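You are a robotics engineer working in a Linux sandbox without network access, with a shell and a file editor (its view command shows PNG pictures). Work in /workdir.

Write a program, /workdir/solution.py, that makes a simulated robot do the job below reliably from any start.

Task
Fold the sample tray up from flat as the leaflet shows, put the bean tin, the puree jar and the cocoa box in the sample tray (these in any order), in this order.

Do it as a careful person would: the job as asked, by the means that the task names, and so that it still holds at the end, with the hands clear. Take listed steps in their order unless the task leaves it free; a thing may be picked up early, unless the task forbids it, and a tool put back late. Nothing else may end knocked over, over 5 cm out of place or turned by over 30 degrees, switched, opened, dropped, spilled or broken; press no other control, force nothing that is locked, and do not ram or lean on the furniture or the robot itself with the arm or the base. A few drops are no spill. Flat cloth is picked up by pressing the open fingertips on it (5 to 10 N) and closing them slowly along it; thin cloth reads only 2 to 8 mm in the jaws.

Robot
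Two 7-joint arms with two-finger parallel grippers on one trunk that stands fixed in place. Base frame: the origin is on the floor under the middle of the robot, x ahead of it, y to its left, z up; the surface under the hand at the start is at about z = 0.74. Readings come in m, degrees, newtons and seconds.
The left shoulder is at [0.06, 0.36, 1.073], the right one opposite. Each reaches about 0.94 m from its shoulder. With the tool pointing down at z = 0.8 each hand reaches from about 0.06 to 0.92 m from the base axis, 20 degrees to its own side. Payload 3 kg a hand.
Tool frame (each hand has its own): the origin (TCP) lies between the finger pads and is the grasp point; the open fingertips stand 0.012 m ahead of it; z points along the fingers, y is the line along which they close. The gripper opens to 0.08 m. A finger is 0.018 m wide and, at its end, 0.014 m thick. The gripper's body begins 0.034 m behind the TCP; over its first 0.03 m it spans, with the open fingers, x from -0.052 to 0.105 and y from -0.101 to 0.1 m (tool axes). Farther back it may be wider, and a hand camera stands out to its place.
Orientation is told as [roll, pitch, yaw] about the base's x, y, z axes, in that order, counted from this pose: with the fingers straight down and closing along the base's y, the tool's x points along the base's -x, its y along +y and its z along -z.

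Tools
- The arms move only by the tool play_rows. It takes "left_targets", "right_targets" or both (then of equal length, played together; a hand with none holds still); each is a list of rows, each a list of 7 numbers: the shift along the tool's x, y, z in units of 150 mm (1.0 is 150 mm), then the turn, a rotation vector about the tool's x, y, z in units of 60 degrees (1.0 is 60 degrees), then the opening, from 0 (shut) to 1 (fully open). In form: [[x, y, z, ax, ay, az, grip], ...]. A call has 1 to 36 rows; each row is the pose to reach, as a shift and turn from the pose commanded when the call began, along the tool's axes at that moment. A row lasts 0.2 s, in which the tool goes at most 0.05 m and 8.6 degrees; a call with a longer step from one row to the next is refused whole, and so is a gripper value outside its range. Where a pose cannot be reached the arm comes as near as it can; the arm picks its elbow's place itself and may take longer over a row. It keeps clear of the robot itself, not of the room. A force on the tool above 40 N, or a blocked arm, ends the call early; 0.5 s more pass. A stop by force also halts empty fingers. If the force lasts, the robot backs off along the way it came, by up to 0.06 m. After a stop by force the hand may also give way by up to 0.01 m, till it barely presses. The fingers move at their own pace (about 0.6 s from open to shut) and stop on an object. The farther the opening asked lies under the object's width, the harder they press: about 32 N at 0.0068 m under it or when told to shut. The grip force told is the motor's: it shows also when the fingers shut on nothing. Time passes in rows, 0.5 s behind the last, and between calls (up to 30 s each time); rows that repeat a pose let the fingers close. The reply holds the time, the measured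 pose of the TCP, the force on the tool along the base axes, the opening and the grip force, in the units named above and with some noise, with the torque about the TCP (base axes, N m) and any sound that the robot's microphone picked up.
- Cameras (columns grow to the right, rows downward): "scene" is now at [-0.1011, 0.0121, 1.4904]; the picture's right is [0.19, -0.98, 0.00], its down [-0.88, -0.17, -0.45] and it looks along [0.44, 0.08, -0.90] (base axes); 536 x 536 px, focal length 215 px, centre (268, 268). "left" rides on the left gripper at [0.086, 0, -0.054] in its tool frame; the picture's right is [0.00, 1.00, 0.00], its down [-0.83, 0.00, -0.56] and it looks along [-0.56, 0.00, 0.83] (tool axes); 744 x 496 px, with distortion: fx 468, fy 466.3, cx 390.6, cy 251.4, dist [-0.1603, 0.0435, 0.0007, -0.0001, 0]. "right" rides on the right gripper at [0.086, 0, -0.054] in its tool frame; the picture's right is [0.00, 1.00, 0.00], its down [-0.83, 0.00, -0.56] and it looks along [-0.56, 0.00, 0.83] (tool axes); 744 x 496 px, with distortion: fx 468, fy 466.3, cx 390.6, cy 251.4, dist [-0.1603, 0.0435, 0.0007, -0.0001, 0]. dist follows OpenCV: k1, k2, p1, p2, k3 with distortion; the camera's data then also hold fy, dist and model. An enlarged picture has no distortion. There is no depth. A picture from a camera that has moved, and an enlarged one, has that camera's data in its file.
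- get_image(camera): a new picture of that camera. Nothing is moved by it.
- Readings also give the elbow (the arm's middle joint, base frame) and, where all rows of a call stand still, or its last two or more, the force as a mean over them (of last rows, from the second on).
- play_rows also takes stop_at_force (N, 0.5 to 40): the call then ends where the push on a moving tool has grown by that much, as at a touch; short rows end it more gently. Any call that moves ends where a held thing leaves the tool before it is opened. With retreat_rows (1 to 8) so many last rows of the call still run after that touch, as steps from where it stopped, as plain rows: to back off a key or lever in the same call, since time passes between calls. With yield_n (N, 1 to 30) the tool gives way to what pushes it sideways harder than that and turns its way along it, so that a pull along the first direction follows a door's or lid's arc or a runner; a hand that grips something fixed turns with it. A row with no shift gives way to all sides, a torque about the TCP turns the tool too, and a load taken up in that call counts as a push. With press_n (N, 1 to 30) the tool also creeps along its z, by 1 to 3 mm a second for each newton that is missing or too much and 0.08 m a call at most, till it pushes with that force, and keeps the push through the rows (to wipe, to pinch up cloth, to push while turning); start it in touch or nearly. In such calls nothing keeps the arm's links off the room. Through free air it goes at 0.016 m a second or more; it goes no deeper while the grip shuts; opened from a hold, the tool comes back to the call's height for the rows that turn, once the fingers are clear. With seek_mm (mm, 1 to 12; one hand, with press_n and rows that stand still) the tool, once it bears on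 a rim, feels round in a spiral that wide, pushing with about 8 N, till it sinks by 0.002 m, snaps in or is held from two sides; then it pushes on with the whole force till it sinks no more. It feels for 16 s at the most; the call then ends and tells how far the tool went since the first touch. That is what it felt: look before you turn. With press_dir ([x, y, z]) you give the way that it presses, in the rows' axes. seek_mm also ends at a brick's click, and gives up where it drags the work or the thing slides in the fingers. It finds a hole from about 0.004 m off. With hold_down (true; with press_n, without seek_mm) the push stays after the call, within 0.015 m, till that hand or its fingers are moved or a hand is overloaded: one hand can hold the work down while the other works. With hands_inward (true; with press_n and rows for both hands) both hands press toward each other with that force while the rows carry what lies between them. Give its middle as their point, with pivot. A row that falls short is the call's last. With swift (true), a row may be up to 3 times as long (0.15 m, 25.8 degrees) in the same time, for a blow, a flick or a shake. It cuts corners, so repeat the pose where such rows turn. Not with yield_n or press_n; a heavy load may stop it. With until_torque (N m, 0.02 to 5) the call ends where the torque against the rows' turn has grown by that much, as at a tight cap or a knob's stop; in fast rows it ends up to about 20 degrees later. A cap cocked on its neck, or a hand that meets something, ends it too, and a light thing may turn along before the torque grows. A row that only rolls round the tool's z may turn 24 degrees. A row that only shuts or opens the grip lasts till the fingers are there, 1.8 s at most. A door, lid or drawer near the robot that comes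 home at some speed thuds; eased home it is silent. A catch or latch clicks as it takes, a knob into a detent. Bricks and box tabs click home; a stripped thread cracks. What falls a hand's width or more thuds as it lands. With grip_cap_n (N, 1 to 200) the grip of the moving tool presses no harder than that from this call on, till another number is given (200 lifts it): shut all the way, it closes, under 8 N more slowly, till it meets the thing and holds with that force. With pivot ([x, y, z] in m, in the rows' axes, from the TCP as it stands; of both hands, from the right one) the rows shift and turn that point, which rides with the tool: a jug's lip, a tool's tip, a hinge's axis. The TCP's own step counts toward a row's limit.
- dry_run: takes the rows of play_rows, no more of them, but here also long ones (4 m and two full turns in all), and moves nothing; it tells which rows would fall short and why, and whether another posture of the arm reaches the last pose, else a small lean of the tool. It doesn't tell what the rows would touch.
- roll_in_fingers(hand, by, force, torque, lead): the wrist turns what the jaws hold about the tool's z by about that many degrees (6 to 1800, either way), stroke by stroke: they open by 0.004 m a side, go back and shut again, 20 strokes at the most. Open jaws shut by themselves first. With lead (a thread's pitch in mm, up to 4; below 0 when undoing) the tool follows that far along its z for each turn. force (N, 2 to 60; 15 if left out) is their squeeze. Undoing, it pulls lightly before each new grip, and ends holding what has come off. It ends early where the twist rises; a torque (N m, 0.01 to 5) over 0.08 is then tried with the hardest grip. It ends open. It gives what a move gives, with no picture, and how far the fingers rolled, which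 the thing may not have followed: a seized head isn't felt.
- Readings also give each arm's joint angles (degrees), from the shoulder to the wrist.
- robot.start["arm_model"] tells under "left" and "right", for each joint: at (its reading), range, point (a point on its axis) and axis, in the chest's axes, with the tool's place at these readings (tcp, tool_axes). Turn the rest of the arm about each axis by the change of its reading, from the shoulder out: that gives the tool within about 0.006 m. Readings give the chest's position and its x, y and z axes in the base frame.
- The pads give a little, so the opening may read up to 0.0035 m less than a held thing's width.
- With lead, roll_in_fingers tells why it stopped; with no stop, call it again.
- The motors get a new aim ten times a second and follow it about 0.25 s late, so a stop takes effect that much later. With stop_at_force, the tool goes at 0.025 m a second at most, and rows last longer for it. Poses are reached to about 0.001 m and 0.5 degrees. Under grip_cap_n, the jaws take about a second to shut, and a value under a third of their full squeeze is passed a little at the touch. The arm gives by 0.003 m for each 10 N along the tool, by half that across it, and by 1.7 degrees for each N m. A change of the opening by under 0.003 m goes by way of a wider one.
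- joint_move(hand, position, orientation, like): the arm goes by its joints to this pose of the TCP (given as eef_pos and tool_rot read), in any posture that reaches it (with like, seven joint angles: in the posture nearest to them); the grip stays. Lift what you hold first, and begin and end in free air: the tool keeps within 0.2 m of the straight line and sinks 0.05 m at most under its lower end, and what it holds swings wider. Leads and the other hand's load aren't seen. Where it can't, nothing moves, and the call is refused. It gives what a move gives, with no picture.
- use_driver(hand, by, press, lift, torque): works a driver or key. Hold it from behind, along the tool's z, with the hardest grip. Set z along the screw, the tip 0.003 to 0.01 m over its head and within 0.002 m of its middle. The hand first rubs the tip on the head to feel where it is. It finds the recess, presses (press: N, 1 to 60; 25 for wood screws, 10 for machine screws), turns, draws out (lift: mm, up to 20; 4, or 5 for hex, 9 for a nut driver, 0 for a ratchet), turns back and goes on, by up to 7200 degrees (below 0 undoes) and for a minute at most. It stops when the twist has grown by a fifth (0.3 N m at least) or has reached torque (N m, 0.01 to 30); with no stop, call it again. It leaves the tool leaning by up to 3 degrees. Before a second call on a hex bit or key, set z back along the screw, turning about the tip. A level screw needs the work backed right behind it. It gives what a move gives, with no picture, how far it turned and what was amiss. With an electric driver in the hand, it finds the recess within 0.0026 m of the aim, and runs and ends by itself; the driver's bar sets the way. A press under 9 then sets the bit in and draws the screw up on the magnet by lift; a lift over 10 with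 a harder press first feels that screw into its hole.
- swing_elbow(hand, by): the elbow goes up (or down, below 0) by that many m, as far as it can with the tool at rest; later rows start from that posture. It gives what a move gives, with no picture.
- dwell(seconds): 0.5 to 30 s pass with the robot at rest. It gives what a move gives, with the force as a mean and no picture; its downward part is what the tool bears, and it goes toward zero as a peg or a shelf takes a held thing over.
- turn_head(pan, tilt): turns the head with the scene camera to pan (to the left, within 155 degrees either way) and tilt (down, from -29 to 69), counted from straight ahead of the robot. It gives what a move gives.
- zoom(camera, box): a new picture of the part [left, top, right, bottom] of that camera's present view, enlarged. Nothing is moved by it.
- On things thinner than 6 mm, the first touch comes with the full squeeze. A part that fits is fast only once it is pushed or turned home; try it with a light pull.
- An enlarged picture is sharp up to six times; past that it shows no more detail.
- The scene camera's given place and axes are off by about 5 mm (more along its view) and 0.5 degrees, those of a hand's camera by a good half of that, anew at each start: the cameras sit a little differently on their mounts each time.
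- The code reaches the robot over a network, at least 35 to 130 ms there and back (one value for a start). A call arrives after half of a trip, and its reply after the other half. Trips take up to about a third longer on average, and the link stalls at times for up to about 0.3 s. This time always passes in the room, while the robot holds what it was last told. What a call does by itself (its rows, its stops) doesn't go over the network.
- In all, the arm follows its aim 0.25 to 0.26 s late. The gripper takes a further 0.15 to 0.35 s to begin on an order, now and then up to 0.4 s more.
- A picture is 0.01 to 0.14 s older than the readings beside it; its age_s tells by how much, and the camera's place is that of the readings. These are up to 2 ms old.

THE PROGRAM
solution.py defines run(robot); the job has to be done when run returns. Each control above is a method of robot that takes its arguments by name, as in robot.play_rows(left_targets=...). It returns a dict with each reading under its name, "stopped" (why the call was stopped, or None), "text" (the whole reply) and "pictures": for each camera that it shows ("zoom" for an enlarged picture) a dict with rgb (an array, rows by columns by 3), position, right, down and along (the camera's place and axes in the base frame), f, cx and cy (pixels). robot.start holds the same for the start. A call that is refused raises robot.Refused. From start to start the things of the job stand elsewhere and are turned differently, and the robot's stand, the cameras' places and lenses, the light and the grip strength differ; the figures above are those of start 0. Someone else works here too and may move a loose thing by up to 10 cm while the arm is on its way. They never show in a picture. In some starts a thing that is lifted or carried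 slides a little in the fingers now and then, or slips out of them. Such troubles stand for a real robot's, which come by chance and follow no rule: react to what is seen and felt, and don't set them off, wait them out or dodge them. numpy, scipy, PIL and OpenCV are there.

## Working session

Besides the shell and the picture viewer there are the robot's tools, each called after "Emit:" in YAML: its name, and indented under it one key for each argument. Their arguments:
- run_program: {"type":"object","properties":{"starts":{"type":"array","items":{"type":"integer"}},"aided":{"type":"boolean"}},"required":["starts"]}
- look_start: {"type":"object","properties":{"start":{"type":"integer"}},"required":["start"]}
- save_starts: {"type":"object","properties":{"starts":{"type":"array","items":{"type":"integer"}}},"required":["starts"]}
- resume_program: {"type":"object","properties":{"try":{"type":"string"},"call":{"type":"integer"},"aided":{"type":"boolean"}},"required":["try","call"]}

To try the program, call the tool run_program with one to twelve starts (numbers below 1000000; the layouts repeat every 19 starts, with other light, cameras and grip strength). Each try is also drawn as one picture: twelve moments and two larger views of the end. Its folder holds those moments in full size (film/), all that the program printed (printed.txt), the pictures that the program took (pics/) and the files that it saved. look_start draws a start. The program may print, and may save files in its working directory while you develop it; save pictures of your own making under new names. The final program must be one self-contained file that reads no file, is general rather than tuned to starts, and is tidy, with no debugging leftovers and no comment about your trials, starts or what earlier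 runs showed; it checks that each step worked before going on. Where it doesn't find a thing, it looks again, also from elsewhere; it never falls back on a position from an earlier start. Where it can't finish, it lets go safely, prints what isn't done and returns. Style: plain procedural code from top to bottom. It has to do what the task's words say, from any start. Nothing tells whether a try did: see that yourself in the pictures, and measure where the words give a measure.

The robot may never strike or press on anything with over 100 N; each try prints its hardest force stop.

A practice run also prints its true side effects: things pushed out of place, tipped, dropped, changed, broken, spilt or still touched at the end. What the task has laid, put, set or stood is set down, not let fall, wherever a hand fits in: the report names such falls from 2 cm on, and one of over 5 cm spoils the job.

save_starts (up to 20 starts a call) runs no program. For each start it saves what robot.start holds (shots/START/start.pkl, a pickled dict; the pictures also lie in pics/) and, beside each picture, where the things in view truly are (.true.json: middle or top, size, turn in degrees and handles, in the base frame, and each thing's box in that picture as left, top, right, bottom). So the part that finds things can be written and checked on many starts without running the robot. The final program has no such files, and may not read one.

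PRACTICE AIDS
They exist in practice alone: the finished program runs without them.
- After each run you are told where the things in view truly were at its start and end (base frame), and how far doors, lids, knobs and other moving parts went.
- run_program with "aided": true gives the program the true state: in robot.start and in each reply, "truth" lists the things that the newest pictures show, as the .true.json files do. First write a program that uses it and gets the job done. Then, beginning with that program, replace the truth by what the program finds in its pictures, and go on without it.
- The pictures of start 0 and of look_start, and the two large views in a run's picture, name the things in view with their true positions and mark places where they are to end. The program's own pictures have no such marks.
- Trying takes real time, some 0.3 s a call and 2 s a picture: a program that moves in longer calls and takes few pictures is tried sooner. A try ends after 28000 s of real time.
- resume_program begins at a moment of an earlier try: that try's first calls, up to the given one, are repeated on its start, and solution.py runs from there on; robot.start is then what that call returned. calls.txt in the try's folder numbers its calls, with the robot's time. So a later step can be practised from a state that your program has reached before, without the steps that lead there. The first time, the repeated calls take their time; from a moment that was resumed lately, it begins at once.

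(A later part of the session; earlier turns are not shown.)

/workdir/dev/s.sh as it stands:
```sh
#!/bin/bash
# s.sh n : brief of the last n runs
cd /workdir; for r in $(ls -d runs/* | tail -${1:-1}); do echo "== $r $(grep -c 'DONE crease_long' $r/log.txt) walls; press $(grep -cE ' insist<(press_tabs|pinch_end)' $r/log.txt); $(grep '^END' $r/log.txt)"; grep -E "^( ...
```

Emit:
run_program:
  starts: [4000,4001,4002,4003,4004,4005,4006,4007,4008,4009,4010,4011]

```text
start 4000: the program ran to its end; ended at 1317 s after 675 calls; force stops 5, the hardest at 40 N; side effects: none; picture: runs/078_start4000/film.png
truly, at the start (base frame, m): sample tray middle [0.526, 0.138, 0.741], turned -111.0 degrees; bean tin middle [0.362, 0.355, 0.765], turned 42.0 degrees; sample tray inside top [0.53, 0.136, 0.742], turned -111.0 degrees; puree jar middle [0.489, -0.357, 0.764], turned 104.0 degrees; cocoa box middle [0.527, -0.197, 0.763], turned 127.0 degrees; sample tray left outer wall middle [0.574, 0.263, 0.741], turned to 0.0 degrees (shut 90.0, open 0.0); sample tray front wall middle [0.438, 0.171, 0.741], turned to 0.0 degrees (shut 90.0, open 0.0); sample tray left front ear middle [0.486, 0.295, 0.741], turned to 0.0 degrees (shut 90.0, open 0.0); sample tray left wall top middle [0.584, 0.292, 0.741], turned to 0.0 degrees (shut 90.0, open 0.0); sample tray left inner wall middle [0.595, 0.321, 0.741], turned to 0.0 degrees (shut 90.0, open 0.0); sample tray back wall middle [0.615, 0.104, 0.741], turned to 0.0 degrees (shut 90.0, open 0.0); sample tray left back ear middle [0.66, 0.229, 0.741], turned to 0.0 degrees (shut 90.0, open 0.0); sample tray right outer wall middle [0.479, 0.012, 0.741], turned to 0.0 degrees (shut 90.0, open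 0.0); sample tray right front ear middle [0.392, 0.046, 0.741], turned to 0.0 degrees (shut 90.0, open 0.0); sample tray right wall top middle [0.468, -0.017, 0.741], turned to 0.0 degrees (shut 90.0, open 0.0); sample tray right back ear middle [0.566, -0.02, 0.741], turned to 0.0 degrees (shut 90.0, open 0.0)
truly, at the end (base frame, m): sample tray middle [0.439, 0.006, 0.741], turned -89.0 degrees; bean tin middle [0.44, 0.068, 0.767], turned -46.0 degrees; sample tray inside top [0.443, 0.006, 0.742], turned -89.0 degrees; puree jar middle [0.441, -0.051, 0.766], turned -165.0 degrees; cocoa box middle [0.439, 0.007, 0.765], turned -179.0 degrees
truly, parts that move: sample tray left outer wall turns from 90 (shut) to 0 (open) degrees: 0 at the start, -0.1 to 90.5 on the way, 89.5 at the end; sample tray front wall turns from 90 (shut) to 0 (open) degrees: 0 at the start, 0 to 147.5 on the way, 85.1 at the end; sample tray left front ear turns from 90 (shut) to 0 (open) degrees: 0 at the start, -23.5 to 147.6 on the way, 89.5 at the end; sample tray left wall top turns from 90 (shut) to 0 (open) degrees: 0 at the start, 0 to 88.9 on the way, 87.7 at the end; sample tray left inner wall turns from 90 (shut) to 0 (open) degrees: 0 at the start, 0 to 134.9 on the way, 91.6 at the end; sample tray back wall turns from 90 (shut) to 0 (open) degrees: 0 at the start, 0 to 149.5 on the way, 85.3 at the end; sample tray left back ear turns from 90 (shut) to 0 (open) degrees: 0 at the start, -27.7 to 147.9 on the way, 89.5 at the end; sample tray right outer wall turns from 90 (shut) to 0 (open) degrees: 0 at the start, 0 to 90.5 on the way, 89.5 at the end

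start 4001: the program ran to its end; ended at 1120 s after 592 calls; force stops 1, the hardest at 40 N; side effects: none; picture: runs/078_start4001/film.png
truly, at the start (base frame, m): sample tray middle [0.428, -0.052, 0.741], turned -68.0 degrees; bean tin middle [0.382, 0.252, 0.765], turned 163.0 degrees; sample tray inside top [0.432, -0.051, 0.742], turned -68.0 degrees; puree jar middle [0.579, -0.343, 0.764], turned -89.0 degrees; cocoa box middle [0.406, -0.348, 0.763], turned -90.0 degrees; sample tray right inner wall middle [0.503, -0.233, 0.741], turned to 0.0 degrees (shut 90.0, open 0.0); sample tray right wall top middle [0.491, -0.205, 0.741], turned to 0.0 degrees (shut 90.0, open 0.0); sample tray left back ear middle [0.463, 0.106, 0.741], turned to 0.0 degrees (shut 90.0, open 0.0); sample tray right outer wall middle [0.48, -0.177, 0.741], turned to 0.0 degrees (shut 90.0, open 0.0); sample tray right front ear middle [0.393, -0.211, 0.741], turned to 0.0 degrees (shut 90.0, open 0.0); sample tray right back ear middle [0.565, -0.139, 0.741], turned to 0.0 degrees (shut 90.0, open 0.0); sample tray back wall middle [0.516, -0.016, 0.741], turned to 0.0 degrees (shut 90.0, open 0.0); sample tray left outer wall middle [0.377, 0.072, 0.741], turned to 0.0 degrees (shut 90.0, open 0.0); sample tray left wall top middle [0.365, 0.101, 0.741], turned to 0.0 degrees (shut 90.0, open 0.0); sample tray left inner wall middle [0.353, 0.129, 0.741], turned to 0.0 degrees (shut 90.0, open 0.0); leaflet middle [0.731, -0.115, 0.873], turned -86.0 degrees
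truly, at the end (base frame, m): sample tray middle [0.404, 0.001, 0.741], turned -90.0 degrees; bean tin middle [0.406, 0.061, 0.767], turned 74.0 degrees; sample tray inside top [0.408, 0.001, 0.742], turned -90.0 degrees; puree jar middle [0.403, -0.058, 0.766], turned -44.0 degrees; cocoa box middle [0.404, 0.0, 0.765], turned 0.0 degrees
truly, parts that move: sample tray right inner wall turns from 90 (shut) to 0 (open) degrees: 0 at the start, 0 to 134.9 on the way, 92.2 at the end; sample tray right wall top turns from 90 (shut) to 0 (open) degrees: 0 at the start, 0 to 88.5 on the way, 87 at the end; sample tray left back ear turns from 90 (shut) to 0 (open) degrees: 0 at the start, -19.7 to 149.4 on the way, 89.6 at the end; sample tray right outer wall turns from 90 (shut) to 0 (open) degrees: 0 at the start, -0.1 to 90.6 on the way, 89.5 at the end; sample tray right front ear turns from 90 (shut) to 0 (open) degrees: 0 at the start, -27.7 to 150.6 on the way, 89.5 at the end; sample tray right back ear turns from 90 (shut) to 0 (open) degrees: 0 at the start, -19.7 to 144.9 on the way, 89.6 at the end; sample tray back wall turns from 90 (shut) to 0 (open) degrees: 0 at the start, 0 to 146.2 on the way, 88.7 at the end; sample tray left outer wall turns from 90 (shut) to 0 (open) degrees: 0 at the start, -0.1 to 90.6 on the way, 89.5 at the end

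start 4002: the program ran to its end; ended at 1058 s after 523 calls; force stops 1, the hardest at 40 N; side effects: none; picture: runs/078_start4002/film.png
truly, at the start (base frame, m): sample tray middle [0.377, 0.101, 0.741], turned -115.0 degrees; bean tin middle [0.361, 0.552, 0.765], turned -158.0 degrees; sample tray inside top [0.381, 0.099, 0.742], turned -115.0 degrees; puree jar middle [0.581, -0.111, 0.764], turned 69.0 degrees; cocoa box middle [0.552, -0.237, 0.763], turned 139.0 degrees; sample tray right back ear middle [0.405, -0.059, 0.741], turned to 0.0 degrees (shut 90.0, open 0.0); sample tray back wall middle [0.463, 0.061, 0.741], turned to 0.0 degrees (shut 90.0, open 0.0); sample tray right outer wall middle [0.32, -0.021, 0.741], turned to 0.0 degrees (shut 90.0, open 0.0); sample tray right wall top middle [0.307, -0.049, 0.741], turned to 0.0 degrees (shut 90.0, open 0.0); sample tray right inner wall middle [0.294, -0.076, 0.741], turned to 0.0 degrees (shut 90.0, open 0.0); sample tray left inner wall middle [0.46, 0.278, 0.741], turned to 0.0 degrees (shut 90.0, open 0.0); sample tray left wall top middle [0.447, 0.251, 0.741], turned to 0.0 degrees (shut 90.0, open 0.0); leaflet middle [0.755, 0.02, 0.873], turned -92.0 degrees; sample tray left outer wall middle [0.434, 0.223, 0.741], turned to 0.0 degrees (shut 90.0, open 0.0); sample tray left back ear middle [0.518, 0.182, 0.741], turned to 0.0 degrees (shut 90.0, open 0.0); sample tray left front ear middle [0.349, 0.261, 0.741], turned to 0.0 degrees (shut 90.0, open 0.0)
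truly, at the end (base frame, m): sample tray middle [0.41, 0.0, 0.741], turned -90.0 degrees; bean tin middle [0.412, 0.057, 0.767], turned 112.0 degrees; sample tray inside top [0.414, 0.0, 0.742], turned -90.0 degrees; puree jar middle [0.412, -0.06, 0.766], turned 159.0 degrees; cocoa box middle [0.413, 0.001, 0.765], turned 180.0 degrees
truly, parts that move: sample tray right back ear turns from 90 (shut) to 0 (open) degrees: 0 at the start, -23.1 to 146.8 on the way, 89.6 at the end; sample tray back wall turns from 90 (shut) to 0 (open) degrees: 0 at the start, 0 to 147.4 on the way, 87.1 at the end; sample tray right outer wall turns from 90 (shut) to 0 (open) degrees: 0 at the start, 0 to 90.6 on the way, 89.5 at the end; sample tray right wall top turns from 90 (shut) to 0 (open) degrees: 0 at the start, -0.3 to 88.7 on the way, 87.2 at the end; sample tray right inner wall turns from 90 (shut) to 0 (open) degrees: 0 at the start, -0.1 to 139.8 on the way, 92 at the end; sample tray left inner wall turns from 90 (shut) to 0 (open) degrees: 0 at the start, 0 to 138.5 on the way, 92.4 at the end; sample tray left wall top turns from 90 (shut) to 0 (open) degrees: 0 at the start, 0 to 88.1 on the way, 86.8 at the end; sample tray left outer wall turns from 90 (shut) to 0 (open) degrees: 0 at the start, 0 to 90.6 on the way, 89.5 at the end

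start 4003: the program ran to its end; ended at 919 s after 440 calls; force stops 0; side effects: none; picture: runs/078_start4003/film.png
truly, at the start (base frame, m): sample tray middle [0.695, 0.114, 0.741], turned -122.0 degrees; bean tin middle [0.614, 0.408, 0.765], turned 163.0 degrees; sample tray inside top [0.699, 0.112, 0.742], turned -122.0 degrees; puree jar middle [0.714, -0.269, 0.764], turned 4.0 degrees; cocoa box middle [0.623, -0.42, 0.763], turned 169.0 degrees; sample tray right inner wall middle [0.591, -0.052, 0.741], turned to 0.0 degrees (shut 90.0, open 0.0); sample tray right back ear middle [0.704, -0.048, 0.741], turned to 0.0 degrees (shut 90.0, open 0.0); sample tray right wall top middle [0.607, -0.027, 0.741], turned to 0.0 degrees (shut 90.0, open 0.0); sample tray right outer wall middle [0.624, 0.0, 0.741], turned to 0.0 degrees (shut 90.0, open 0.0); sample tray front wall middle [0.615, 0.164, 0.741], turned to 0.0 degrees (shut 90.0, open 0.0); sample tray right front ear middle [0.546, 0.05, 0.741], turned to 0.0 degrees (shut 90.0, open 0.0); leaflet middle [0.933, -0.126, 0.873], turned -93.0 degrees; sample tray left front ear middle [0.687, 0.276, 0.741], turned to 0.0 degrees (shut 90.0, open 0.0); sample tray back wall middle [0.775, 0.063, 0.741], turned to 0.0 degrees (shut 90.0, open 0.0); sample tray left outer wall middle [0.766, 0.228, 0.741], turned to 0.0 degrees (shut 90.0, open 0.0); sample tray left wall top middle [0.783, 0.254, 0.741], turned to 0.0 degrees (shut 90.0, open 0.0)
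truly, at the end (base frame, m): sample tray middle [0.569, 0.007, 0.741], turned -92.0 degrees; bean tin middle [0.57, 0.063, 0.767], turned 71.0 degrees; sample tray inside top [0.573, 0.007, 0.742], turned -92.0 degrees; puree jar middle [0.567, -0.051, 0.766], turned 92.0 degrees; cocoa box middle [0.57, 0.006, 0.765], turned 178.0 degrees
truly, parts that move: sample tray right inner wall turns from 90 (shut) to 0 (open) degrees: 0 at the start, 0 to 135.7 on the way, 92.5 at the end; sample tray right back ear turns from 90 (shut) to 0 (open) degrees: 0 at the start, -25.9 to 144.3 on the way, 89.5 at the end; sample tray right wall top turns from 90 (shut) to 0 (open) degrees: 0 at the start, -0.3 to 88.3 on the way, 86.8 at the end; sample tray right outer wall turns from 90 (shut) to 0 (open) degrees: 0 at the start, 0 to 90.5 on the way, 89.5 at the end; sample tray front wall turns from 90 (shut) to 0 (open) degrees: 0 at the start, 0 to 147.1 on the way, 85.8 at the end; sample tray right front ear turns from 90 (shut) to 0 (open) degrees: 0 at the start, -22.2 to 151.1 on the way, 89.5 at the end; sample tray left front ear turns from 90 (shut) to 0 (open) degrees: 0 at the start, -22.2 to 153.1 on the way, 89.5 at the end; sample tray back wall turns from 90 (shut) to 0 (open) degrees: 0 at the start, 0 to 148.4 on the way, 85.7 at the end

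start 4004: the program ran to its end; ended at 1192 s after 595 calls; force stops 4, the hardest at 40 N; side effects: none; picture: runs/078_start4004/film.png
truly, at the start (base frame, m): sample tray middle [0.44, -0.136, 0.741], turned -118.0 degrees; bean tin middle [0.483, 0.3, 0.765], turned -62.0 degrees; sample tray inside top [0.444, -0.137, 0.742], turned -118.0 degrees; puree jar middle [0.641, -0.202, 0.764], turned -48.0 degrees; cocoa box middle [0.633, -0.317, 0.763], turned -119.0 degrees; sample tray right back ear middle [0.461, -0.296, 0.741], turned to 0.0 degrees (shut 90.0, open 0.0); leaflet middle [0.808, -0.04, 0.873], turned -84.0 degrees; sample tray left inner wall middle [0.532, 0.038, 0.741], turned to 0.0 degrees (shut 90.0, open 0.0); sample tray back wall middle [0.524, -0.18, 0.741], turned to 0.0 degrees (shut 90.0, open 0.0); sample tray left wall top middle [0.517, 0.011, 0.741], turned to 0.0 degrees (shut 90.0, open 0.0); sample tray right outer wall middle [0.378, -0.254, 0.741], turned to 0.0 degrees (shut 90.0, open 0.0); sample tray right wall top middle [0.363, -0.282, 0.741], turned to 0.0 degrees (shut 90.0, open 0.0); sample tray left outer wall middle [0.503, -0.017, 0.741], turned to 0.0 degrees (shut 90.0, open 0.0); sample tray right inner wall middle [0.349, -0.309, 0.741], turned to 0.0 degrees (shut 90.0, open 0.0); espresso cup middle [0.91, 0.31, 0.768], turned -10.0 degrees; sample tray left back ear middle [0.585, -0.061, 0.741], turned to 0.0 degrees (shut 90.0, open 0.0)
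truly, at the end (base frame, m): sample tray middle [0.436, -0.001, 0.741], turned -91.0 degrees; bean tin middle [0.438, 0.056, 0.767], turned -154.0 degrees; sample tray inside top [0.44, -0.001, 0.742], turned -91.0 degrees; puree jar middle [0.435, -0.059, 0.766], turned 56.0 degrees; cocoa box middle [0.437, -0.003, 0.765], turned 179.0 degrees
truly, parts that move: sample tray right back ear turns from 90 (shut) to 0 (open) degrees: 0 at the start, -27.7 to 147.3 on the way, 89.6 at the end; sample tray left inner wall turns from 90 (shut) to 0 (open) degrees: 0 at the start, 0 to 138.3 on the way, 92.5 at the end; sample tray back wall turns from 90 (shut) to 0 (open) degrees: 0 at the start, 0 to 149.3 on the way, 89.4 at the end; sample tray left wall top turns from 90 (shut) to 0 (open) degrees: 0 at the start, -0.2 to 88.1 on the way, 86.8 at the end; sample tray right outer wall turns from 90 (shut) to 0 (open) degrees: 0 at the start, 0 to 90.6 on the way, 89.5 at the end; sample tray right wall top turns from 90 (shut) to 0 (open) degrees: 0 at the start, 0 to 88.3 on the way, 86.7 at the end; sample tray left outer wall turns from 90 (shut) to 0 (open) degrees: 0 at the start, -0.1 to 90.6 on the way, 89.5 at the end; sample tray right inner wall turns from 90 (shut) to 0 (open) degrees: 0 at the start, -0.1 to 136.8 on the way, 92.6 at the end

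start 4005: the program ran to its end; ended at 1058 s after 539 calls; force stops 0; side effects: none; picture: runs/078_start4005/film.png
truly, at the start (base frame, m): sample tray middle [0.69, -0.022, 0.741], turned -87.0 degrees; bean tin middle [0.536, 0.259, 0.765], turned 103.0 degrees; sample tray inside top [0.694, -0.022, 0.742], turned -87.0 degrees; puree jar middle [0.6, -0.26, 0.764], turned -75.0 degrees; cocoa box middle [0.755, -0.298, 0.763], turned -19.0 degrees; sample tray right front ear middle [0.605, -0.16, 0.741], turned to 0.0 degrees (shut 90.0, open 0.0); sample tray right inner wall middle [0.701, -0.218, 0.741], turned to 0.0 degrees (shut 90.0, open 0.0); sample tray right wall top middle [0.699, -0.187, 0.741], turned to 0.0 degrees (shut 90.0, open 0.0); sample tray right outer wall middle [0.697, -0.157, 0.741], turned to 0.0 degrees (shut 90.0, open 0.0); sample tray left front ear middle [0.59, 0.105, 0.741], turned to 0.0 degrees (shut 90.0, open 0.0); sample tray left inner wall middle [0.68, 0.173, 0.741], turned to 0.0 degrees (shut 90.0, open 0.0); sample tray left wall top middle [0.682, 0.143, 0.741], turned to 0.0 degrees (shut 90.0, open 0.0); sample tray left outer wall middle [0.683, 0.112, 0.741], turned to 0.0 degrees (shut 90.0, open 0.0); sample tray front wall middle [0.596, -0.027, 0.741], turned to 0.0 degrees (shut 90.0, open 0.0); sample tray left back ear middle [0.776, 0.115, 0.741], turned to 0.0 degrees (shut 90.0, open 0.0); sample tray right back ear middle [0.79, -0.15, 0.741], turned to 0.0 degrees (shut 90.0, open 0.0)
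truly, at the end (base frame, m): sample tray middle [0.605, 0.019, 0.741], turned -91.0 degrees; bean tin middle [0.607, 0.077, 0.767], turned 11.0 degrees; sample tray inside top [0.609, 0.019, 0.742], turned -91.0 degrees; puree jar middle [0.61, -0.042, 0.766], turned 14.0 degrees; cocoa box middle [0.605, 0.017, 0.765], turned -1.0 degrees
truly, parts that move: sample tray right front ear turns from 90 (shut) to 0 (open) degrees: 0 at the start, -17.3 to 147 on the way, 89.6 at the end; sample tray right inner wall turns from 90 (shut) to 0 (open) degrees: 0 at the start, 0 to 137.9 on the way, 92.5 at the end; sample tray right wall top turns from 90 (shut) to 0 (open) degrees: 0 at the start, -0.2 to 88.3 on the way, 86.7 at the end; sample tray right outer wall turns from 90 (shut) to 0 (open) degrees: 0 at the start, 0 to 90.6 on the way, 89.5 at the end; sample tray left front ear turns from 90 (shut) to 0 (open) degrees: 0 at the start, -17.3 to 147.8 on the way, 89.6 at the end; sample tray left inner wall turns from 90 (shut) to 0 (open) degrees: 0 at the start, 0 to 138.2 on the way, 92.2 at the end; sample tray left wall top turns from 90 (shut) to 0 (open) degrees: 0 at the start, 0 to 88.4 on the way, 87.1 at the end; sample tray left outer wall turns from 90 (shut) to 0 (open) degrees: 0 at the start, -0.1 to 90.6 on the way, 89.5 at the end

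start 4006: the program ran to its end; ended at 1105 s after 577 calls; force stops 1, the hardest at 40 N; side effects: none; picture: runs/078_start4006/film.png
truly, at the start (base frame, m): sample tray middle [0.379, 0.025, 0.741], turned -118.0 degrees; bean tin middle [0.603, 0.456, 0.765], turned -162.0 degrees; sample tray inside top [0.382, 0.023, 0.742], turned -118.0 degrees; puree jar middle [0.376, -0.235, 0.764], turned -19.0 degrees; cocoa box middle [0.467, -0.286, 0.763], turned 123.0 degrees; sample tray left inner wall middle [0.471, 0.197, 0.741], turned to 0.0 degrees (shut 90.0, open 0.0); sample tray left wall top middle [0.457, 0.171, 0.741], turned to 0.0 degrees (shut 90.0, open 0.0); sample tray left outer wall middle [0.442, 0.144, 0.741], turned to 0.0 degrees (shut 90.0, open 0.0); leaflet middle [0.706, 0.098, 0.873], turned -102.0 degrees; sample tray left back ear middle [0.524, 0.098, 0.741], turned to 0.0 degrees (shut 90.0, open 0.0); sample tray left front ear middle [0.36, 0.186, 0.741], turned to 0.0 degrees (shut 90.0, open 0.0); sample tray right back ear middle [0.398, -0.136, 0.741], turned to 0.0 degrees (shut 90.0, open 0.0); sample tray back wall middle [0.462, -0.02, 0.741], turned to 0.0 degrees (shut 90.0, open 0.0); sample tray front wall middle [0.295, 0.07, 0.741], turned to 0.0 degrees (shut 90.0, open 0.0); espresso cup middle [0.81, 0.41, 0.768], turned -10.0 degrees; sample tray right outer wall middle [0.315, -0.093, 0.741], turned to 0.0 degrees (shut 90.0, open 0.0)
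truly, at the end (base frame, m): sample tray middle [0.341, 0.0, 0.741], turned -91.0 degrees; bean tin middle [0.34, 0.054, 0.767], turned 107.0 degrees; sample tray inside top [0.345, 0.0, 0.742], turned -91.0 degrees; puree jar middle [0.34, -0.059, 0.766], turned 70.0 degrees; cocoa box middle [0.343, -0.003, 0.765], turned 178.0 degrees
truly, parts that move: sample tray left inner wall turns from 90 (shut) to 0 (open) degrees: 0 at the start, 0 to 138.1 on the way, 91.6 at the end; sample tray left wall top turns from 90 (shut) to 0 (open) degrees: 0 at the start, -1.8 to 88.9 on the way, 87.7 at the end; sample tray left outer wall turns from 90 (shut) to 0 (open) degrees: 0 at the start, -0.1 to 90.6 on the way, 89.5 at the end; sample tray left back ear turns from 90 (shut) to 0 (open) degrees: 0 at the start, -27.7 to 147.9 on the way, 89.6 at the end; sample tray left front ear turns from 90 (shut) to 0 (open) degrees: 0 at the start, -27.7 to 147.8 on the way, 89.6 at the end; sample tray right back ear turns from 90 (shut) to 0 (open) degrees: 0 at the start, -27.7 to 148.7 on the way, 89.6 at the end; sample tray back wall turns from 90 (shut) to 0 (open) degrees: 0 at the start, 0 to 149.4 on the way, 87.9 at the end; sample tray front wall turns from 90 (shut) to 0 (open) degrees: 0 at the start, 0 to 150.2 on the way, 88.3 at the end

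start 4007: the program ran to its end; ended at 1107 s after 560 calls; force stops 6, the hardest at 40 N; side effects: none; picture: runs/078_start4007/film.png
truly, at the start (base frame, m): sample tray middle [0.371, -0.018, 0.741], turned -73.0 degrees; bean tin middle [0.483, 0.367, 0.765], turned -99.0 degrees; sample tray inside top [0.374, -0.017, 0.742], turned -73.0 degrees; puree jar middle [0.37, -0.446, 0.764], turned -91.0 degrees; cocoa box middle [0.625, -0.191, 0.763], turned -2.0 degrees; sample tray right inner wall middle [0.428, -0.205, 0.741], turned to 0.0 degrees (shut 90.0, open 0.0); sample tray right wall top middle [0.419, -0.176, 0.741], turned to 0.0 degrees (shut 90.0, open 0.0); sample tray right outer wall middle [0.41, -0.147, 0.741], turned to 0.0 degrees (shut 90.0, open 0.0); sample tray right back ear middle [0.498, -0.118, 0.741], turned to 0.0 degrees (shut 90.0, open 0.0); sample tray right front ear middle [0.321, -0.173, 0.741], turned to 0.0 degrees (shut 90.0, open 0.0); leaflet middle [0.797, -0.031, 0.873], turned -92.0 degrees; sample tray back wall middle [0.461, 0.009, 0.741], turned to 0.0 degrees (shut 90.0, open 0.0); sample tray left back ear middle [0.421, 0.136, 0.741], turned to 0.0 degrees (shut 90.0, open 0.0); sample tray front wall middle [0.28, -0.046, 0.741], turned to 0.0 degrees (shut 90.0, open 0.0); espresso cup middle [0.86, 0.31, 0.768], turned -10.0 degrees; sample tray left outer wall middle [0.331, 0.11, 0.741], turned to 0.0 degrees (shut 90.0, open 0.0)
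truly, at the end (base frame, m): sample tray middle [0.437, 0.001, 0.741], turned -90.0 degrees; bean tin middle [0.438, 0.061, 0.767], turned 171.0 degrees; sample tray inside top [0.441, 0.001, 0.742], turned -90.0 degrees; puree jar middle [0.439, -0.059, 0.766], turned -1.0 degrees; cocoa box middle [0.438, 0.0, 0.765], turned 0.0 degrees
truly, parts that move: sample tray right inner wall turns from 90 (shut) to 0 (open) degrees: 0 at the start, 0 to 137.4 on the way, 92.3 at the end; sample tray right wall top turns from 90 (shut) to 0 (open) degrees: 0 at the start, 0 to 88.5 on the way, 87 at the end; sample tray right outer wall turns from 90 (shut) to 0 (open) degrees: 0 at the start, 0 to 90.6 on the way, 89.5 at the end; sample tray right back ear turns from 90 (shut) to 0 (open) degrees: 0 at the start, -27.7 to 146.3 on the way, 89.6 at the end; sample tray right front ear turns from 90 (shut) to 0 (open) degrees: 0 at the start, -21.6 to 151.4 on the way, 89.6 at the end; sample tray back wall turns from 90 (shut) to 0 (open) degrees: 0 at the start, 0 to 149.1 on the way, 87.6 at the end; sample tray left back ear turns from 90 (shut) to 0 (open) degrees: 0 at the start, -27.7 to 146.5 on the way, 89.6 at the end; sample tray front wall turns from 90 (shut) to 0 (open) degrees: 0 at the start, 0 to 146.9 on the way, 86.5 at the end

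start 4008: the program ran to its end; ended at 1088 s after 556 calls; force stops 1, the hardest at 40 N; side effects: none; picture: runs/078_start4008/film.png
truly, at the start (base frame, m): sample tray middle [0.468, 0.157, 0.741], turned -108.0 degrees; bean tin middle [0.628, 0.451, 0.765], turned 137.0 degrees; sample tray inside top [0.472, 0.156, 0.742], turned -108.0 degrees; puree jar middle [0.543, -0.155, 0.764], turned -148.0 degrees; cocoa box middle [0.58, -0.276, 0.763], turned 145.0 degrees; sample tray left outer wall middle [0.511, 0.285, 0.741], turned to 0.0 degrees (shut 90.0, open 0.0); sample tray left wall top middle [0.52, 0.314, 0.741], turned to 0.0 degrees (shut 90.0, open 0.0); sample tray left front ear middle [0.422, 0.312, 0.741], turned to 0.0 degrees (shut 90.0, open 0.0); sample tray left inner wall middle [0.53, 0.343, 0.741], turned to 0.0 degrees (shut 90.0, open 0.0); sample tray right back ear middle [0.515, 0.002, 0.741], turned to 0.0 degrees (shut 90.0, open 0.0); sample tray left back ear middle [0.598, 0.254, 0.741], turned to 0.0 degrees (shut 90.0, open 0.0); sample tray front wall middle [0.378, 0.187, 0.741], turned to 0.0 degrees (shut 90.0, open 0.0); sample tray back wall middle [0.558, 0.127, 0.741], turned to 0.0 degrees (shut 90.0, open 0.0); leaflet middle [0.873, -0.017, 0.873], turned -86.0 degrees; sample tray right inner wall middle [0.407, -0.029, 0.741], turned to 0.0 degrees (shut 90.0, open 0.0); sample tray right wall top middle [0.416, 0.0, 0.741], turned to 0.0 degrees (shut 90.0, open 0.0)
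truly, at the end (base frame, m): sample tray middle [0.484, -0.002, 0.741], turned -91.0 degrees; bean tin middle [0.485, 0.053, 0.767], turned 46.0 degrees; sample tray inside top [0.488, -0.002, 0.742], turned -91.0 degrees; puree jar middle [0.485, -0.062, 0.766], turned -64.0 degrees; cocoa box middle [0.489, -0.003, 0.765], turned 179.0 degrees
truly, parts that move: sample tray left outer wall turns from 90 (shut) to 0 (open) degrees: 0 at the start, -0.1 to 90.5 on the way, 89.5 at the end; sample tray left wall top turns from 90 (shut) to 0 (open) degrees: 0 at the start, 0 to 88.3 on the way, 87 at the end; sample tray left front ear turns from 90 (shut) to 0 (open) degrees: 0 at the start, -27.7 to 145.6 on the way, 89.5 at the end; sample tray left inner wall turns from 90 (shut) to 0 (open) degrees: 0 at the start, 0 to 134.7 on the way, 92.2 at the end; sample tray right back ear turns from 90 (shut) to 0 (open) degrees: 0 at the start, -14.5 to 144.3 on the way, 89.5 at the end; sample tray left back ear turns from 90 (shut) to 0 (open) degrees: 0 at the start, -14.5 to 145.5 on the way, 89.5 at the end; sample tray front wall turns from 90 (shut) to 0 (open) degrees: 0 at the start, 0 to 149.9 on the way, 85 at the end; sample tray back wall turns from 90 (shut) to 0 (open) degrees: 0 at the start, 0 to 145 on the way, 85.7 at the end

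start 4009: the program ran to its end; ended at 1074 s after 551 calls; force stops 0; side effects: none; picture: runs/078_start4009/film.png
truly, at the start (base frame, m): sample tray middle [0.496, 0.041, 0.741], turned 84.0 degrees; bean tin middle [0.476, 0.354, 0.765], turned 27.0 degrees; sample tray inside top [0.492, 0.041, 0.742], turned 84.0 degrees; puree jar middle [0.576, -0.257, 0.764], turned 158.0 degrees; cocoa box middle [0.36, -0.274, 0.763], turned -75.0 degrees; sample tray right wall top middle [0.514, 0.205, 0.741], turned to 0.0 degrees (shut 90.0, open 0.0); sample tray right outer wall middle [0.51, 0.175, 0.741], turned to 0.0 degrees (shut 90.0, open 0.0); sample tray right inner wall middle [0.517, 0.235, 0.741], turned to 0.0 degrees (shut 90.0, open 0.0); sample tray right front ear middle [0.603, 0.163, 0.741], turned to 0.0 degrees (shut 90.0, open 0.0); sample tray right back ear middle [0.418, 0.183, 0.741], turned to 0.0 degrees (shut 90.0, open 0.0); sample tray front wall middle [0.59, 0.031, 0.741], turned to 0.0 degrees (shut 90.0, open 0.0); sample tray back wall middle [0.402, 0.051, 0.741], turned to 0.0 degrees (shut 90.0, open 0.0); leaflet middle [0.806, 0.039, 0.873], turned -94.0 degrees; sample tray left outer wall middle [0.481, -0.093, 0.741], turned to 0.0 degrees (shut 90.0, open 0.0); sample tray left front ear middle [0.574, -0.101, 0.741], turned to 0.0 degrees (shut 90.0, open 0.0); sample tray left back ear middle [0.389, -0.081, 0.741], turned to 0.0 degrees (shut 90.0, open 0.0)
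truly, at the end (base frame, m): sample tray middle [0.435, 0.0, 0.741], turned 91.0 degrees; bean tin middle [0.433, 0.058, 0.767], turned -63.0 degrees; sample tray inside top [0.431, 0.0, 0.742], turned 91.0 degrees; puree jar middle [0.436, -0.058, 0.766], turned -112.0 degrees; cocoa box middle [0.433, 0.001, 0.765], turned 4.0 degrees
truly, parts that move: sample tray right wall top turns from 90 (shut) to 0 (open) degrees: 0 at the start, -0.1 to 88.4 on the way, 87 at the end; sample tray right outer wall turns from 90 (shut) to 0 (open) degrees: 0 at the start, -0.1 to 90.6 on the way, 89.5 at the end; sample tray right inner wall turns from 90 (shut) to 0 (open) degrees: 0 at the start, 0 to 139 on the way, 92.2 at the end; sample tray right front ear turns from 90 (shut) to 0 (open) degrees: 0 at the start, -24.8 to 147.7 on the way, 89.6 at the end; sample tray right back ear turns from 90 (shut) to 0 (open) degrees: 0 at the start, -18.2 to 150.3 on the way, 89.6 at the end; sample tray front wall turns from 90 (shut) to 0 (open) degrees: 0 at the start, 0 to 148 on the way, 88.6 at the end; sample tray back wall turns from 90 (shut) to 0 (open) degrees: 0 at the start, 0 to 145.7 on the way, 86.1 at the end; sample tray left outer wall turns from 90 (shut) to 0 (open) degrees: 0 at the start, 0 to 90.6 on the way, 89.5 at the end

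start 4010: the program ran to its end; ended at 1123 s after 592 calls; force stops 3, the hardest at 40 N; side effects: none; picture: runs/078_start4010/film.png
truly, at the start (base frame, m): sample tray middle [0.519, 0.003, 0.741], turned -58.0 degrees; bean tin middle [0.497, 0.425, 0.765], turned 161.0 degrees; sample tray inside top [0.522, 0.005, 0.742], turned -58.0 degrees; puree jar middle [0.513, -0.305, 0.764], turned 155.0 degrees; cocoa box middle [0.407, -0.384, 0.763], turned -166.0 degrees; sample tray left back ear middle [0.527, 0.164, 0.741], turned to 0.0 degrees (shut 90.0, open 0.0); sample tray back wall middle [0.599, 0.053, 0.741], turned to 0.0 degrees (shut 90.0, open 0.0); sample tray right front ear middle [0.511, -0.159, 0.741], turned to 0.0 degrees (shut 90.0, open 0.0); sample tray left outer wall middle [0.448, 0.117, 0.741], turned to 0.0 degrees (shut 90.0, open 0.0); sample tray left inner wall middle [0.415, 0.168, 0.741], turned to 0.0 degrees (shut 90.0, open 0.0); sample tray right inner wall middle [0.623, -0.163, 0.741], turned to 0.0 degrees (shut 90.0, open 0.0); sample tray right wall top middle [0.607, -0.138, 0.741], turned to 0.0 degrees (shut 90.0, open 0.0); sample tray right outer wall middle [0.59, -0.111, 0.741], turned to 0.0 degrees (shut 90.0, open 0.0); leaflet middle [0.795, -0.048, 0.873], turned -95.0 degrees; sample tray left front ear middle [0.37, 0.066, 0.741], turned to 0.0 degrees (shut 90.0, open 0.0); sample tray front wall middle [0.439, -0.048, 0.741], turned to 0.0 degrees (shut 90.0, open 0.0)
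truly, at the end (base frame, m): sample tray middle [0.439, 0.0, 0.741], turned -91.0 degrees; bean tin middle [0.439, 0.06, 0.767], turned 75.0 degrees; sample tray inside top [0.443, 0.0, 0.742], turned -91.0 degrees; puree jar middle [0.439, -0.055, 0.766], turned -115.0 degrees; cocoa box middle [0.442, 0.0, 0.765], turned 180.0 degrees
truly, parts that move: sample tray left back ear turns from 90 (shut) to 0 (open) degrees: 0 at the start, -27.2 to 145.2 on the way, 89.6 at the end; sample tray back wall turns from 90 (shut) to 0 (open) degrees: 0 at the start, 0 to 148.8 on the way, 87.9 at the end; sample tray right front ear turns from 90 (shut) to 0 (open) degrees: 0 at the start, -27.7 to 148.3 on the way, 89.6 at the end; sample tray left outer wall turns from 90 (shut) to 0 (open) degrees: 0 at the start, -0.1 to 90.6 on the way, 89.5 at the end; sample tray left inner wall turns from 90 (shut) to 0 (open) degrees: 0 at the start, 0 to 138.5 on the way, 91.4 at the end; sample tray right inner wall turns from 90 (shut) to 0 (open) degrees: 0 at the start, 0 to 137.9 on the way, 92.2 at the end; sample tray right wall top turns from 90 (shut) to 0 (open) degrees: 0 at the start, 0 to 88.5 on the way, 87 at the end; sample tray right outer wall turns from 90 (shut) to 0 (open) degrees: 0 at the start, 0 to 90.6 on the way, 89.5 at the end

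start 4011: the program ran to its end; ended at 1134 s after 655 calls; force stops 0; side effects: none; picture: runs/078_start4011/film.png
truly, at the start (base frame, m): sample tray middle [0.616, -0.098, 0.741], turned -103.0 degrees; bean tin middle [0.512, 0.259, 0.765], turned -135.0 degrees; sample tray inside top [0.62, -0.099, 0.742], turned -103.0 degrees; puree jar middle [0.523, -0.283, 0.766], turned -74.0 degrees; cocoa box middle [0.763, -0.35, 0.763], turned 106.0 degrees; sample tray right inner wall middle [0.573, -0.289, 0.741], turned to 0.0 degrees (shut 90.0, open 0.0); sample tray right front ear middle [0.497, -0.207, 0.741], turned to 0.0 degrees (shut 90.0, open 0.0); sample tray right wall top middle [0.58, -0.259, 0.741], turned to 0.0 degrees (shut 90.0, open 0.0); sample tray right outer wall middle [0.587, -0.229, 0.741], turned to -0.0 degrees (shut 90.0, open 0.0); sample tray left front ear middle [0.555, 0.052, 0.741], turned to 0.0 degrees (shut 90.0, open 0.0); sample tray right back ear middle [0.678, -0.248, 0.741], turned to 0.0 degrees (shut 90.0, open 0.0); sample tray left inner wall middle [0.659, 0.093, 0.741], turned to -0.0 degrees (shut 90.0, open 0.0); sample tray left wall top middle [0.653, 0.063, 0.741], turned to -0.0 degrees (shut 90.0, open 0.0); sample tray left outer wall middle [0.646, 0.033, 0.741], turned to 0.0 degrees (shut 90.0, open 0.0); sample tray front wall middle [0.524, -0.077, 0.741], turned to 0.0 degrees (shut 90.0, open 0.0); sample tray back wall middle [0.709, -0.119, 0.741], turned to -0.0 degrees (shut 90.0, open 0.0)
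truly, at the end (base frame, m): sample tray middle [0.547, 0.001, 0.741], turned -90.0 degrees; bean tin middle [0.618, 0.176, 0.765], turned 141.0 degrees; sample tray inside top [0.551, 0.001, 0.742], turned -90.0 degrees; puree jar middle [0.545, -0.053, 0.766], turned 15.0 degrees; cocoa box middle [0.547, 0.0, 0.765], turned 180.0 degrees
truly, parts that move: sample tray right inner wall turns from 90 (shut) to 0 (open) degrees: 0 at the start, 0 to 137.3 on the way, 92.7 at the end; sample tray right front ear turns from 90 (shut) to 0 (open) degrees: 0 at the start, -21.7 to 147.1 on the way, 89.5 at the end; sample tray right wall top turns from 90 (shut) to 0 (open) degrees: 0 at the start, -0.1 to 88.1 on the way, 86.5 at the end; sample tray right outer wall turns from 90 (shut) to 0 (open) degrees: -0 at the start, -0 to 90.6 on the way, 89.5 at the end; sample tray left front ear turns from 90 (shut) to 0 (open) degrees: 0 at the start, -21.7 to 144.4 on the way, 89.5 at the end; sample tray right back ear turns from 90 (shut) to 0 (open) degrees: 0 at the start, -23.2 to 144.5 on the way, 89.5 at the end; sample tray left inner wall turns from 90 (shut) to 0 (open) degrees: -0 at the start, -0 to 134.9 on the way, 92.4 at the end; sample tray left wall top turns from 90 (shut) to 0 (open) degrees: -0 at the start, -0.2 to 88.1 on the way, 86.9 at the end
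```

```bash
cd /workdir; C=130 dev/s.sh 12
```

```text
== runs/078_start4000 3 walls; press 32; END 675 cpu 57.3 wall 05:02:40 from 04:38:12
#204 meet_edge<lift_panel r [-135.1 -65.9 0.4] F [0.7 -0.3 -0.9] g0.0 stopped in row 2 (right hand): STOP 40 N  t352 j5,5
#217 touch_down<lift_panel r [-148.1 -62.9 0.8] F [0.1 0.1 -0.2] g0.2 stopped in row 14 (right hand): STOP 40 N  t376 j5,5
#219 touch_down<lift_panel r [-148.2 -63.1 0.4] F [0.2 -0.6 0.1] g0.2 stopped in row 8 (right hand): STOP 40 N  t380 j5,5
#428 meet_edge<lift_panel r [1.4 -237.5 0.4] F [-0.8 -1.2 0.1] g5.7 stopped in row 2 (right hand): STOP 40 N  t849 j17,5
#536 meet_edge<lift_panel l [0.3 241.5 0.4] F [0.4 1.2 0.4] g0.0 stopped in row 2 (left hand): STOP 40 N  t1045 j8,-2
SAY 675 The tray is folded and all three things stand in it.
INSIDE box [439 7 -88] tin [440 68 0] jar [442 -53 0]
INSPECT 673 [439.9 6.2 1.7] [84 86] 
== runs/078_start4001 3 walls; press 29; END 592 cpu 46.9 wall 04:59:23 from 04:38:12
#399 touch_down<lift_panel r [2.3 -249.1 0.5] F [0.0 0.5 -0.3] g0.1 stopped in row 13 (right hand): STOP 40 N  t750 j33,9
SAY 592 The tray is folded and all three things stand in it.
INSIDE box [405 1 -90] tin [406 62 0] jar [405 -59 0]
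INSPECT 589 [404.8 0.9 0.1] [84 90] 
== runs/078_start4002 2 walls; press 37; END 523 cpu 47.9 wall 04:57:44 from 04:37:31
#84 slide<bring_blank l [-4.2 95.2 2.2] F [-0.2 1.2 3.9] g80.1 r [4.5 -127.3 2.3] F [0.0 -0.9 2.1] g79.8 stopped in row 7 (right h
SAY 523 The tray is folded and all three things stand in it.
INSIDE box [413 1 -90] tin [412 58 0] jar [412 -62 0]
INSPECT 521 [410.0 0.4 -0.1] [86 87] 
== runs/078_start4003 2 walls; press 27; END 440 cpu 37.1 wall 04:55:42 from 04:37:35
SAY 440 The tray is folded and all three things stand in it.
INSIDE box [569 6 -92] tin [570 64 0] jar [567 -53 0]
INSPECT 438 [568.6 6.9 -2.0] [86 86] 
== runs/078_start4004 3 walls; press 47; END 595 cpu 47.7 wall 05:00:22 from 04:36:57
#36 slide<bring_blank l [-10.7 127.5 2.3] F [-0.1 0.2 1.1] g80.0 r [1.8 -96.4 2.3] F [0.5 0.5 2.0] g80.1 stopped in row 8 (right h
#53 slide<bring_blank l [-18.9 141.3 2.6] F [-0.9 0.2 -0.2] g80.0 r [5.7 -82.0 2.3] F [0.8 1.1 1.1] g80.1 stopped in row 11 (right
#133 touch_down<lift_panel r [-148.3 -64.8 0.5] F [0.1 0.1 0.8] g13.9 stopped in row 12 (right hand): STOP 40 N  t225 j4,6
#159 meet_edge<lift_panel r [-132.2 -67.0 0.4] F [1.5 -0.7 0.4] g0.0 stopped in row 3 (left hand): STOP 40 N  t261 j4,7
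SAY 595 The tray is folded and all three things stand in it.
INSIDE box [437 -5 -92] tin [438 54 0] jar [436 -63 0]
INSPECT 593 [435.7 -1.8 -1.3] [88 90] 
== runs/078_start4005 3 walls; press 30; END 539 cpu 47.5 wall 04:58:04 from 04:36:59
SAY 539 The tray is folded and all three things stand in it.
INSIDE box [605 17 -92] tin [606 76 0] jar [611 -44 0]
INSPECT 537 [604.4 18.8 -1.0] [87 86] 
== runs/078_start4006 3 walls; press 32; END 577 cpu 46.6 wall 04:59:04 from 04:38:07
#114 touch_down<lift_panel r [-147.2 -65.3 0.4] F [0.8 -1.2 -0.4] g0.2 stopped in row 10 (right hand): STOP 40 N  t175 j7,2
SAY 436 lock the left end wall: the end wall is not folded between the fingers.
SAY 577 The tray is folded and all three things stand in it.
INSIDE box [343 -2 -92] tin [340 54 0] jar [340 -61 0]
INSPECT 575 [340.7 -0.4 -1.2] [88 88] 
== runs/078_start4007 2 walls; press 26; END 560 cpu 53.1 wall 04:57:59 from 04:37:35
#38 slide<bring_blank l [38.9 116.0 2.4] F [0.7 0.3 0.4] g79.9 r [6.6 -106.3 2.3] F [0.2 -0.1 -0.3] g79.9 stopped in row 10 (left 
#53 slide<bring_blank l [1.5 113.1 2.6] F [0.5 0.2 0.1] g79.6 r [1.3 -112.0 2.3] F [-0.3 0.8 -0.2] g79.9 stopped in row 5 (left ha
#69 slide<bring_blank l [16.7 115.4 2.2] F [0.2 -0.5 0.0] g79.7 r [2.5 -110.5 2.3] F [-0.2 -0.6 0.3] g79.9 stopped in row 7 (right
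#151 meet_edge<lift_panel r [-137.3 -63.6 0.6] F [0.9 -0.0 0.5] g14.0 stopped in row 2 (right hand): STOP 40 N  t234 j4,3
#178 meet_edge<lift_panel r [-136.7 -65.2 2.3] F [-0.5 0.6 1.6] g14.0 stopped in row 3 (right hand): STOP 40 N  t279 j4,5
#192 touch_down<lift_panel r [-148.3 -66.7 0.7] F [-1.2 -0.2 -1.0] g14.2 stopped in row 13 (right hand): STOP 40 N  t304 j4,6
SAY 560 The tray is folded and all three things stand in it.
INSIDE box [438 -1 -90] tin [438 60 0] jar [441 -61 0]
INSPECT 558 [437.3 1.1 0.3] [86 88] 
== runs/078_start4008 3 walls; press 32; END 556 cpu 47.2 wall 04:59:06 from 04:36:58
#183 meet_edge<lift_panel r [-135.9 -64.8 0.3] F [0.1 -0.2 0.4] g12.6 stopped in row 3 (right hand): STOP 40 N  t310 j6,4
SAY 556 The tray is folded and all three things stand in it.
INSIDE box [488 -3 -92] tin [484 54 0] jar [486 -63 0]
INSPECT 554 [484.8 -1.9 -0.9] [84 86] 
== runs/078_start4009 3 walls; press 34; END 551 cpu 49.2 wall 04:58:10 from 04:36:57
SAY 551 The tray is folded and all three things stand in it.
INSIDE box [433 1 -87] tin [434 58 0] jar [437 -59 0]
INSPECT 548 [435.1 0.1 0.6] [86 89] 
== runs/078_start4010 3 walls; press 31; END 592 cpu 48.0 wall 04:58:37 from 04:37:28
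#125 touch_down<lift_panel r [-146.1 -66.4 0.3] F [-2.7 0.1 0.3] g1.2 stopped in row 20 (right hand): STOP 40 N  t197 j9,0
#175 touch_down<lift_panel r [-147.7 -67.2 0.3] F [-0.9 -0.3 0.0] g0.1 stopped in row 12 (right hand): STOP 40 N  t286 j10,1
#441 touch_down<lift_panel l [-2.9 248.8 0.3] F [-2.3 0.3 2.7] g0.0 stopped in row 9 (left hand): STOP 40 N  t842 j7,3
SAY 537 put the bean tin in the tray: the bean tin is not in the fingers.
SAY 592 The tray is folded and all three things stand in it.
INSIDE box [442 0 -91] tin [440 60 0] jar [440 -57 0]
INSPECT 589 [439.4 0.6 -0.5] [88 88] 
== runs/078_start4011 2 walls; press 37; END 655 cpu 87.7 wall 05:00:07 from 04:38:10
SAY 35 Standing the bean tin aside: the bean tin is not in the fingers.
SAY 450 put the bean tin in the tray: the bean tin has slipped from the fingers.
SAY 469 put the bean tin in the tray: the bean tin is not found.
SAY 489 put the bean tin in the tray: the bean tin is not found.
SAY 510 put the bean tin in the tray: the bean tin is not found.
SAY 531 put the bean tin in the tray: the bean tin is not found.
SAY 552 put the bean tin in the tray: the bean tin is not found.
SAY 573 put the bean tin in the tray: the bean tin is not found.
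SAY 595 put the bean tin in the tray: the bean tin is not found.
SAY 617 put the bean tin in the tray: the bean tin is not found.
SAY 617 Could not put the bean tin in the tray.
SAY 655 Not done: packing the bean tin.
INSIDE box [546 -1 -89] jar [547 -56 0]
INSPECT 653 [547.7 0.4 -0.5] [86 86] 
```

```bash
cd /workdir; R=runs/078_start4011; sed -n '/^#43[0-9]/,/^#47[0-2]/p' $R/log.txt | cut -c1-170 | grep -v zoom | head -60; ls $R/pics | grep png | tail -n +95 | head -50 | tr '\n' ' '; ls $R/*.pkl | tail -14 | tr '\n' ' '
```

```text
#430 travel<look_down r [-141.7 -522.1 319.9] F [-0.7 0.3 0.6] g79.8 t868 j12,-14
#431 look_down<inspect get_image left
INSPECT 431 [547.2 0.9 -0.5] [86 86] 
INSIDE box [546 0 -90]
#432 travel<look_down l [0.4 16.1 213.0] F [0.2 -0.4 -0.5] g80.2 r [-142.7 -522.1 320.0] F [0.7 -0.3 -0.5] g79.8 t870 j12,-14
#433 travel<look_down l [0.4 16.0 213.0] F [-0.2 -0.8 0.4] g80.2 r [-142.7 -522.1 320.0] F [0.2 -0.2 -0.2] g79.8 t872 j12,-14
#434 look_down<inspect get_image left
INSPECT 434 [548.2 0.9 -0.5] [84 87] 
#435 travel<park l [-150.5 520.8 322.0] F [-1.0 -1.4 -0.2] g80.2 t876 j-17,-14
#436 travel<park l [-150.4 520.3 321.9] F [0.2 0.1 -0.2] g80.2 t878 j-16,-14
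#437 travel<park l [-153.2 518.0 319.4] F [-0.8 -0.4 0.4] g80.2 t879 j-17,-14
#438 survey<take_stock get_image scene
SURVEY 441 [548.2 0.9 -0.5] tin [660 302 0] jar [539 -426 0] edge [444.0 0.0 0.5] 373.8
INSIDE box [547 0 -90]
#442 travel<grasp l [111.7 301.9 160.7] F [0.7 0.5 0.7] g80.2 t883 j-3,-14
#443 travel<grasp l [111.9 301.7 160.5] F [0.5 0.5 -0.2] g80.2 t885 j-3,-14
#444 grasp<pack get_image left
#445 grasp<pack l [112.1 299.4 74.1] F [-0.5 -1.0 0.0] g80.2 t887 j-4,-14
#446 grasp<pack l [112.1 298.4 20.3] F [0.7 0.0 -0.1] g80.2 t890 j-3,-14
#447 grasp<pack l [112.1 298.3 20.4] F [-0.3 0.3 -0.6] g50.3 t894 j-3,-14
GRASP 447 tin [662 300 0] left yaw 0.0 gap 50.3
#448 carry<move_thing l [51.9 167.0 32.1] F [0.1 0.0 0.5] g50.3 t896 j7,-14
#449 carry<move_thing l [14.3 85.6 98.8] F [-0.8 -0.0 -0.8] g21.0 stopped in row 12 (left hand): the held thing left the tool; the commanded pose is now the measured one 
#450 carry<move_thing l [14.8 86.6 98.5] F [1.0 0.7 -0.4] g0.1 t900 j16,-14
RAISE move_thing the bean tin has slipped from the fingers
SAY 450 Trying to put the bean tin in the tray: the bean tin has slipped from the fingers.
#451 travel<look_down l [0.3 16.2 214.2] F [-0.0 0.8 0.4] g80.0 r [-143.5 -521.7 320.0] F [-0.9 0.7 -0.5] g79.8 t903 j10,-14
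#452 travel<look_down l [0.5 16.4 214.0] F [-0.1 0.3 0.5] g80.0 r [-143.5 -521.6 320.0] F [0.2 0.0 -0.7] g79.8 t905 j10,-14
#453 look_down<inspect get_image left
INSPECT 453 [547.2 0.9 -0.5] [86 86] 
#454 travel<park l [-151.4 519.1 319.2] F [0.1 0.4 -0.7] g80.0 t909 j-18,-14
#455 travel<park l [-151.6 518.9 319.1] F [0.2 -0.1 0.0] g80.0 t911 j-18,-14
#456 survey<take_stock get_image scene
#460 survey<take_stock turn_head 
#461 survey<take_stock get_image scene
#465 survey<take_stock turn_head 
#466 survey<take_stock get_image scene
SURVEY 469 [547.2 0.9 -0.5] jar [539 -426 0] edge [444.0 0.0 0.5] 373.8
INSIDE box [546 0 -90]
SAY 469 Trying to put the bean tin in the tray: the bean tin is not found.
#470 travel<look_down l [1.0 15.0 213.2] F [-0.1 -0.2 0.0] g80.0 r [-142.5 -521.6 320.0] F [0.4 -0.1 -0.3] g79.8 t922 j12,-14
462_zoom.png 465_right.png 479_left.png 483_left.png 487_scene.png 488_zoom.png 489_zoom.png 490_zoom.png 493_left.png 502_left.png 505_scene.png 506_zoom.png 507_zoom.png 508_zoom.png 510_scene.png 511_zoom.png 512_zoom.png 513_zoom.png 515_scene.png 516_zoom.png 517_zoom.png 518_zoom.png 521_left.png 525_scene.png 526_zoom.png 527_zoom.png 528_zoom.png 530_scene.png 531_zoom.png 532_zoom.png 533_zoom.png 535_scene.png 536_zoom.png 537_zoom.png 538_zoom.png 541_left.png 546_scene.png 547_zoom.png 548_zoom.png 549_zoom.png 551_scene.png 552_zoom.png 553_zoom.png 554_zoom.png 556_scene.png 557_zoom.png 558_zoom.png 559_zoom.png 562_left.png 567_scene.png runs/078_start4011/state407.pkl runs/078_start4011/state431.pkl runs/078_start4011/state434.pkl runs/078_start4011/state453.pkl runs/078_start4011/state472.pkl runs/078_start4011/state492.pkl runs/078_start4011/state513.pkl runs/078_start4011/state534.pkl runs/078_start4011/state556.pkl runs/078_start4011/state577.pkl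 runs/078_start4011/state599.pkl runs/078_start4011/state620.pkl runs/078_start4011/state653.pkl runs/078_start4011/state87.pkl 
```

```bash
cd /workdir; python3 - <<'E'
from PIL import Image
R='runs/078_start4011/pics/'
W=Image.new('RGB',(1500,1000))
for k,n in enumerate(('502_left','506_zoom','507_zoom','493_left','511_zoom','516_zoom')):
    i=Image.open(R+n+'.png');i.thumbnail((500,500));W.paste(i,(500*(k%3),500*(k//3)))
W.save('/tmp/a.png')
E
```

```text
(no output)
```

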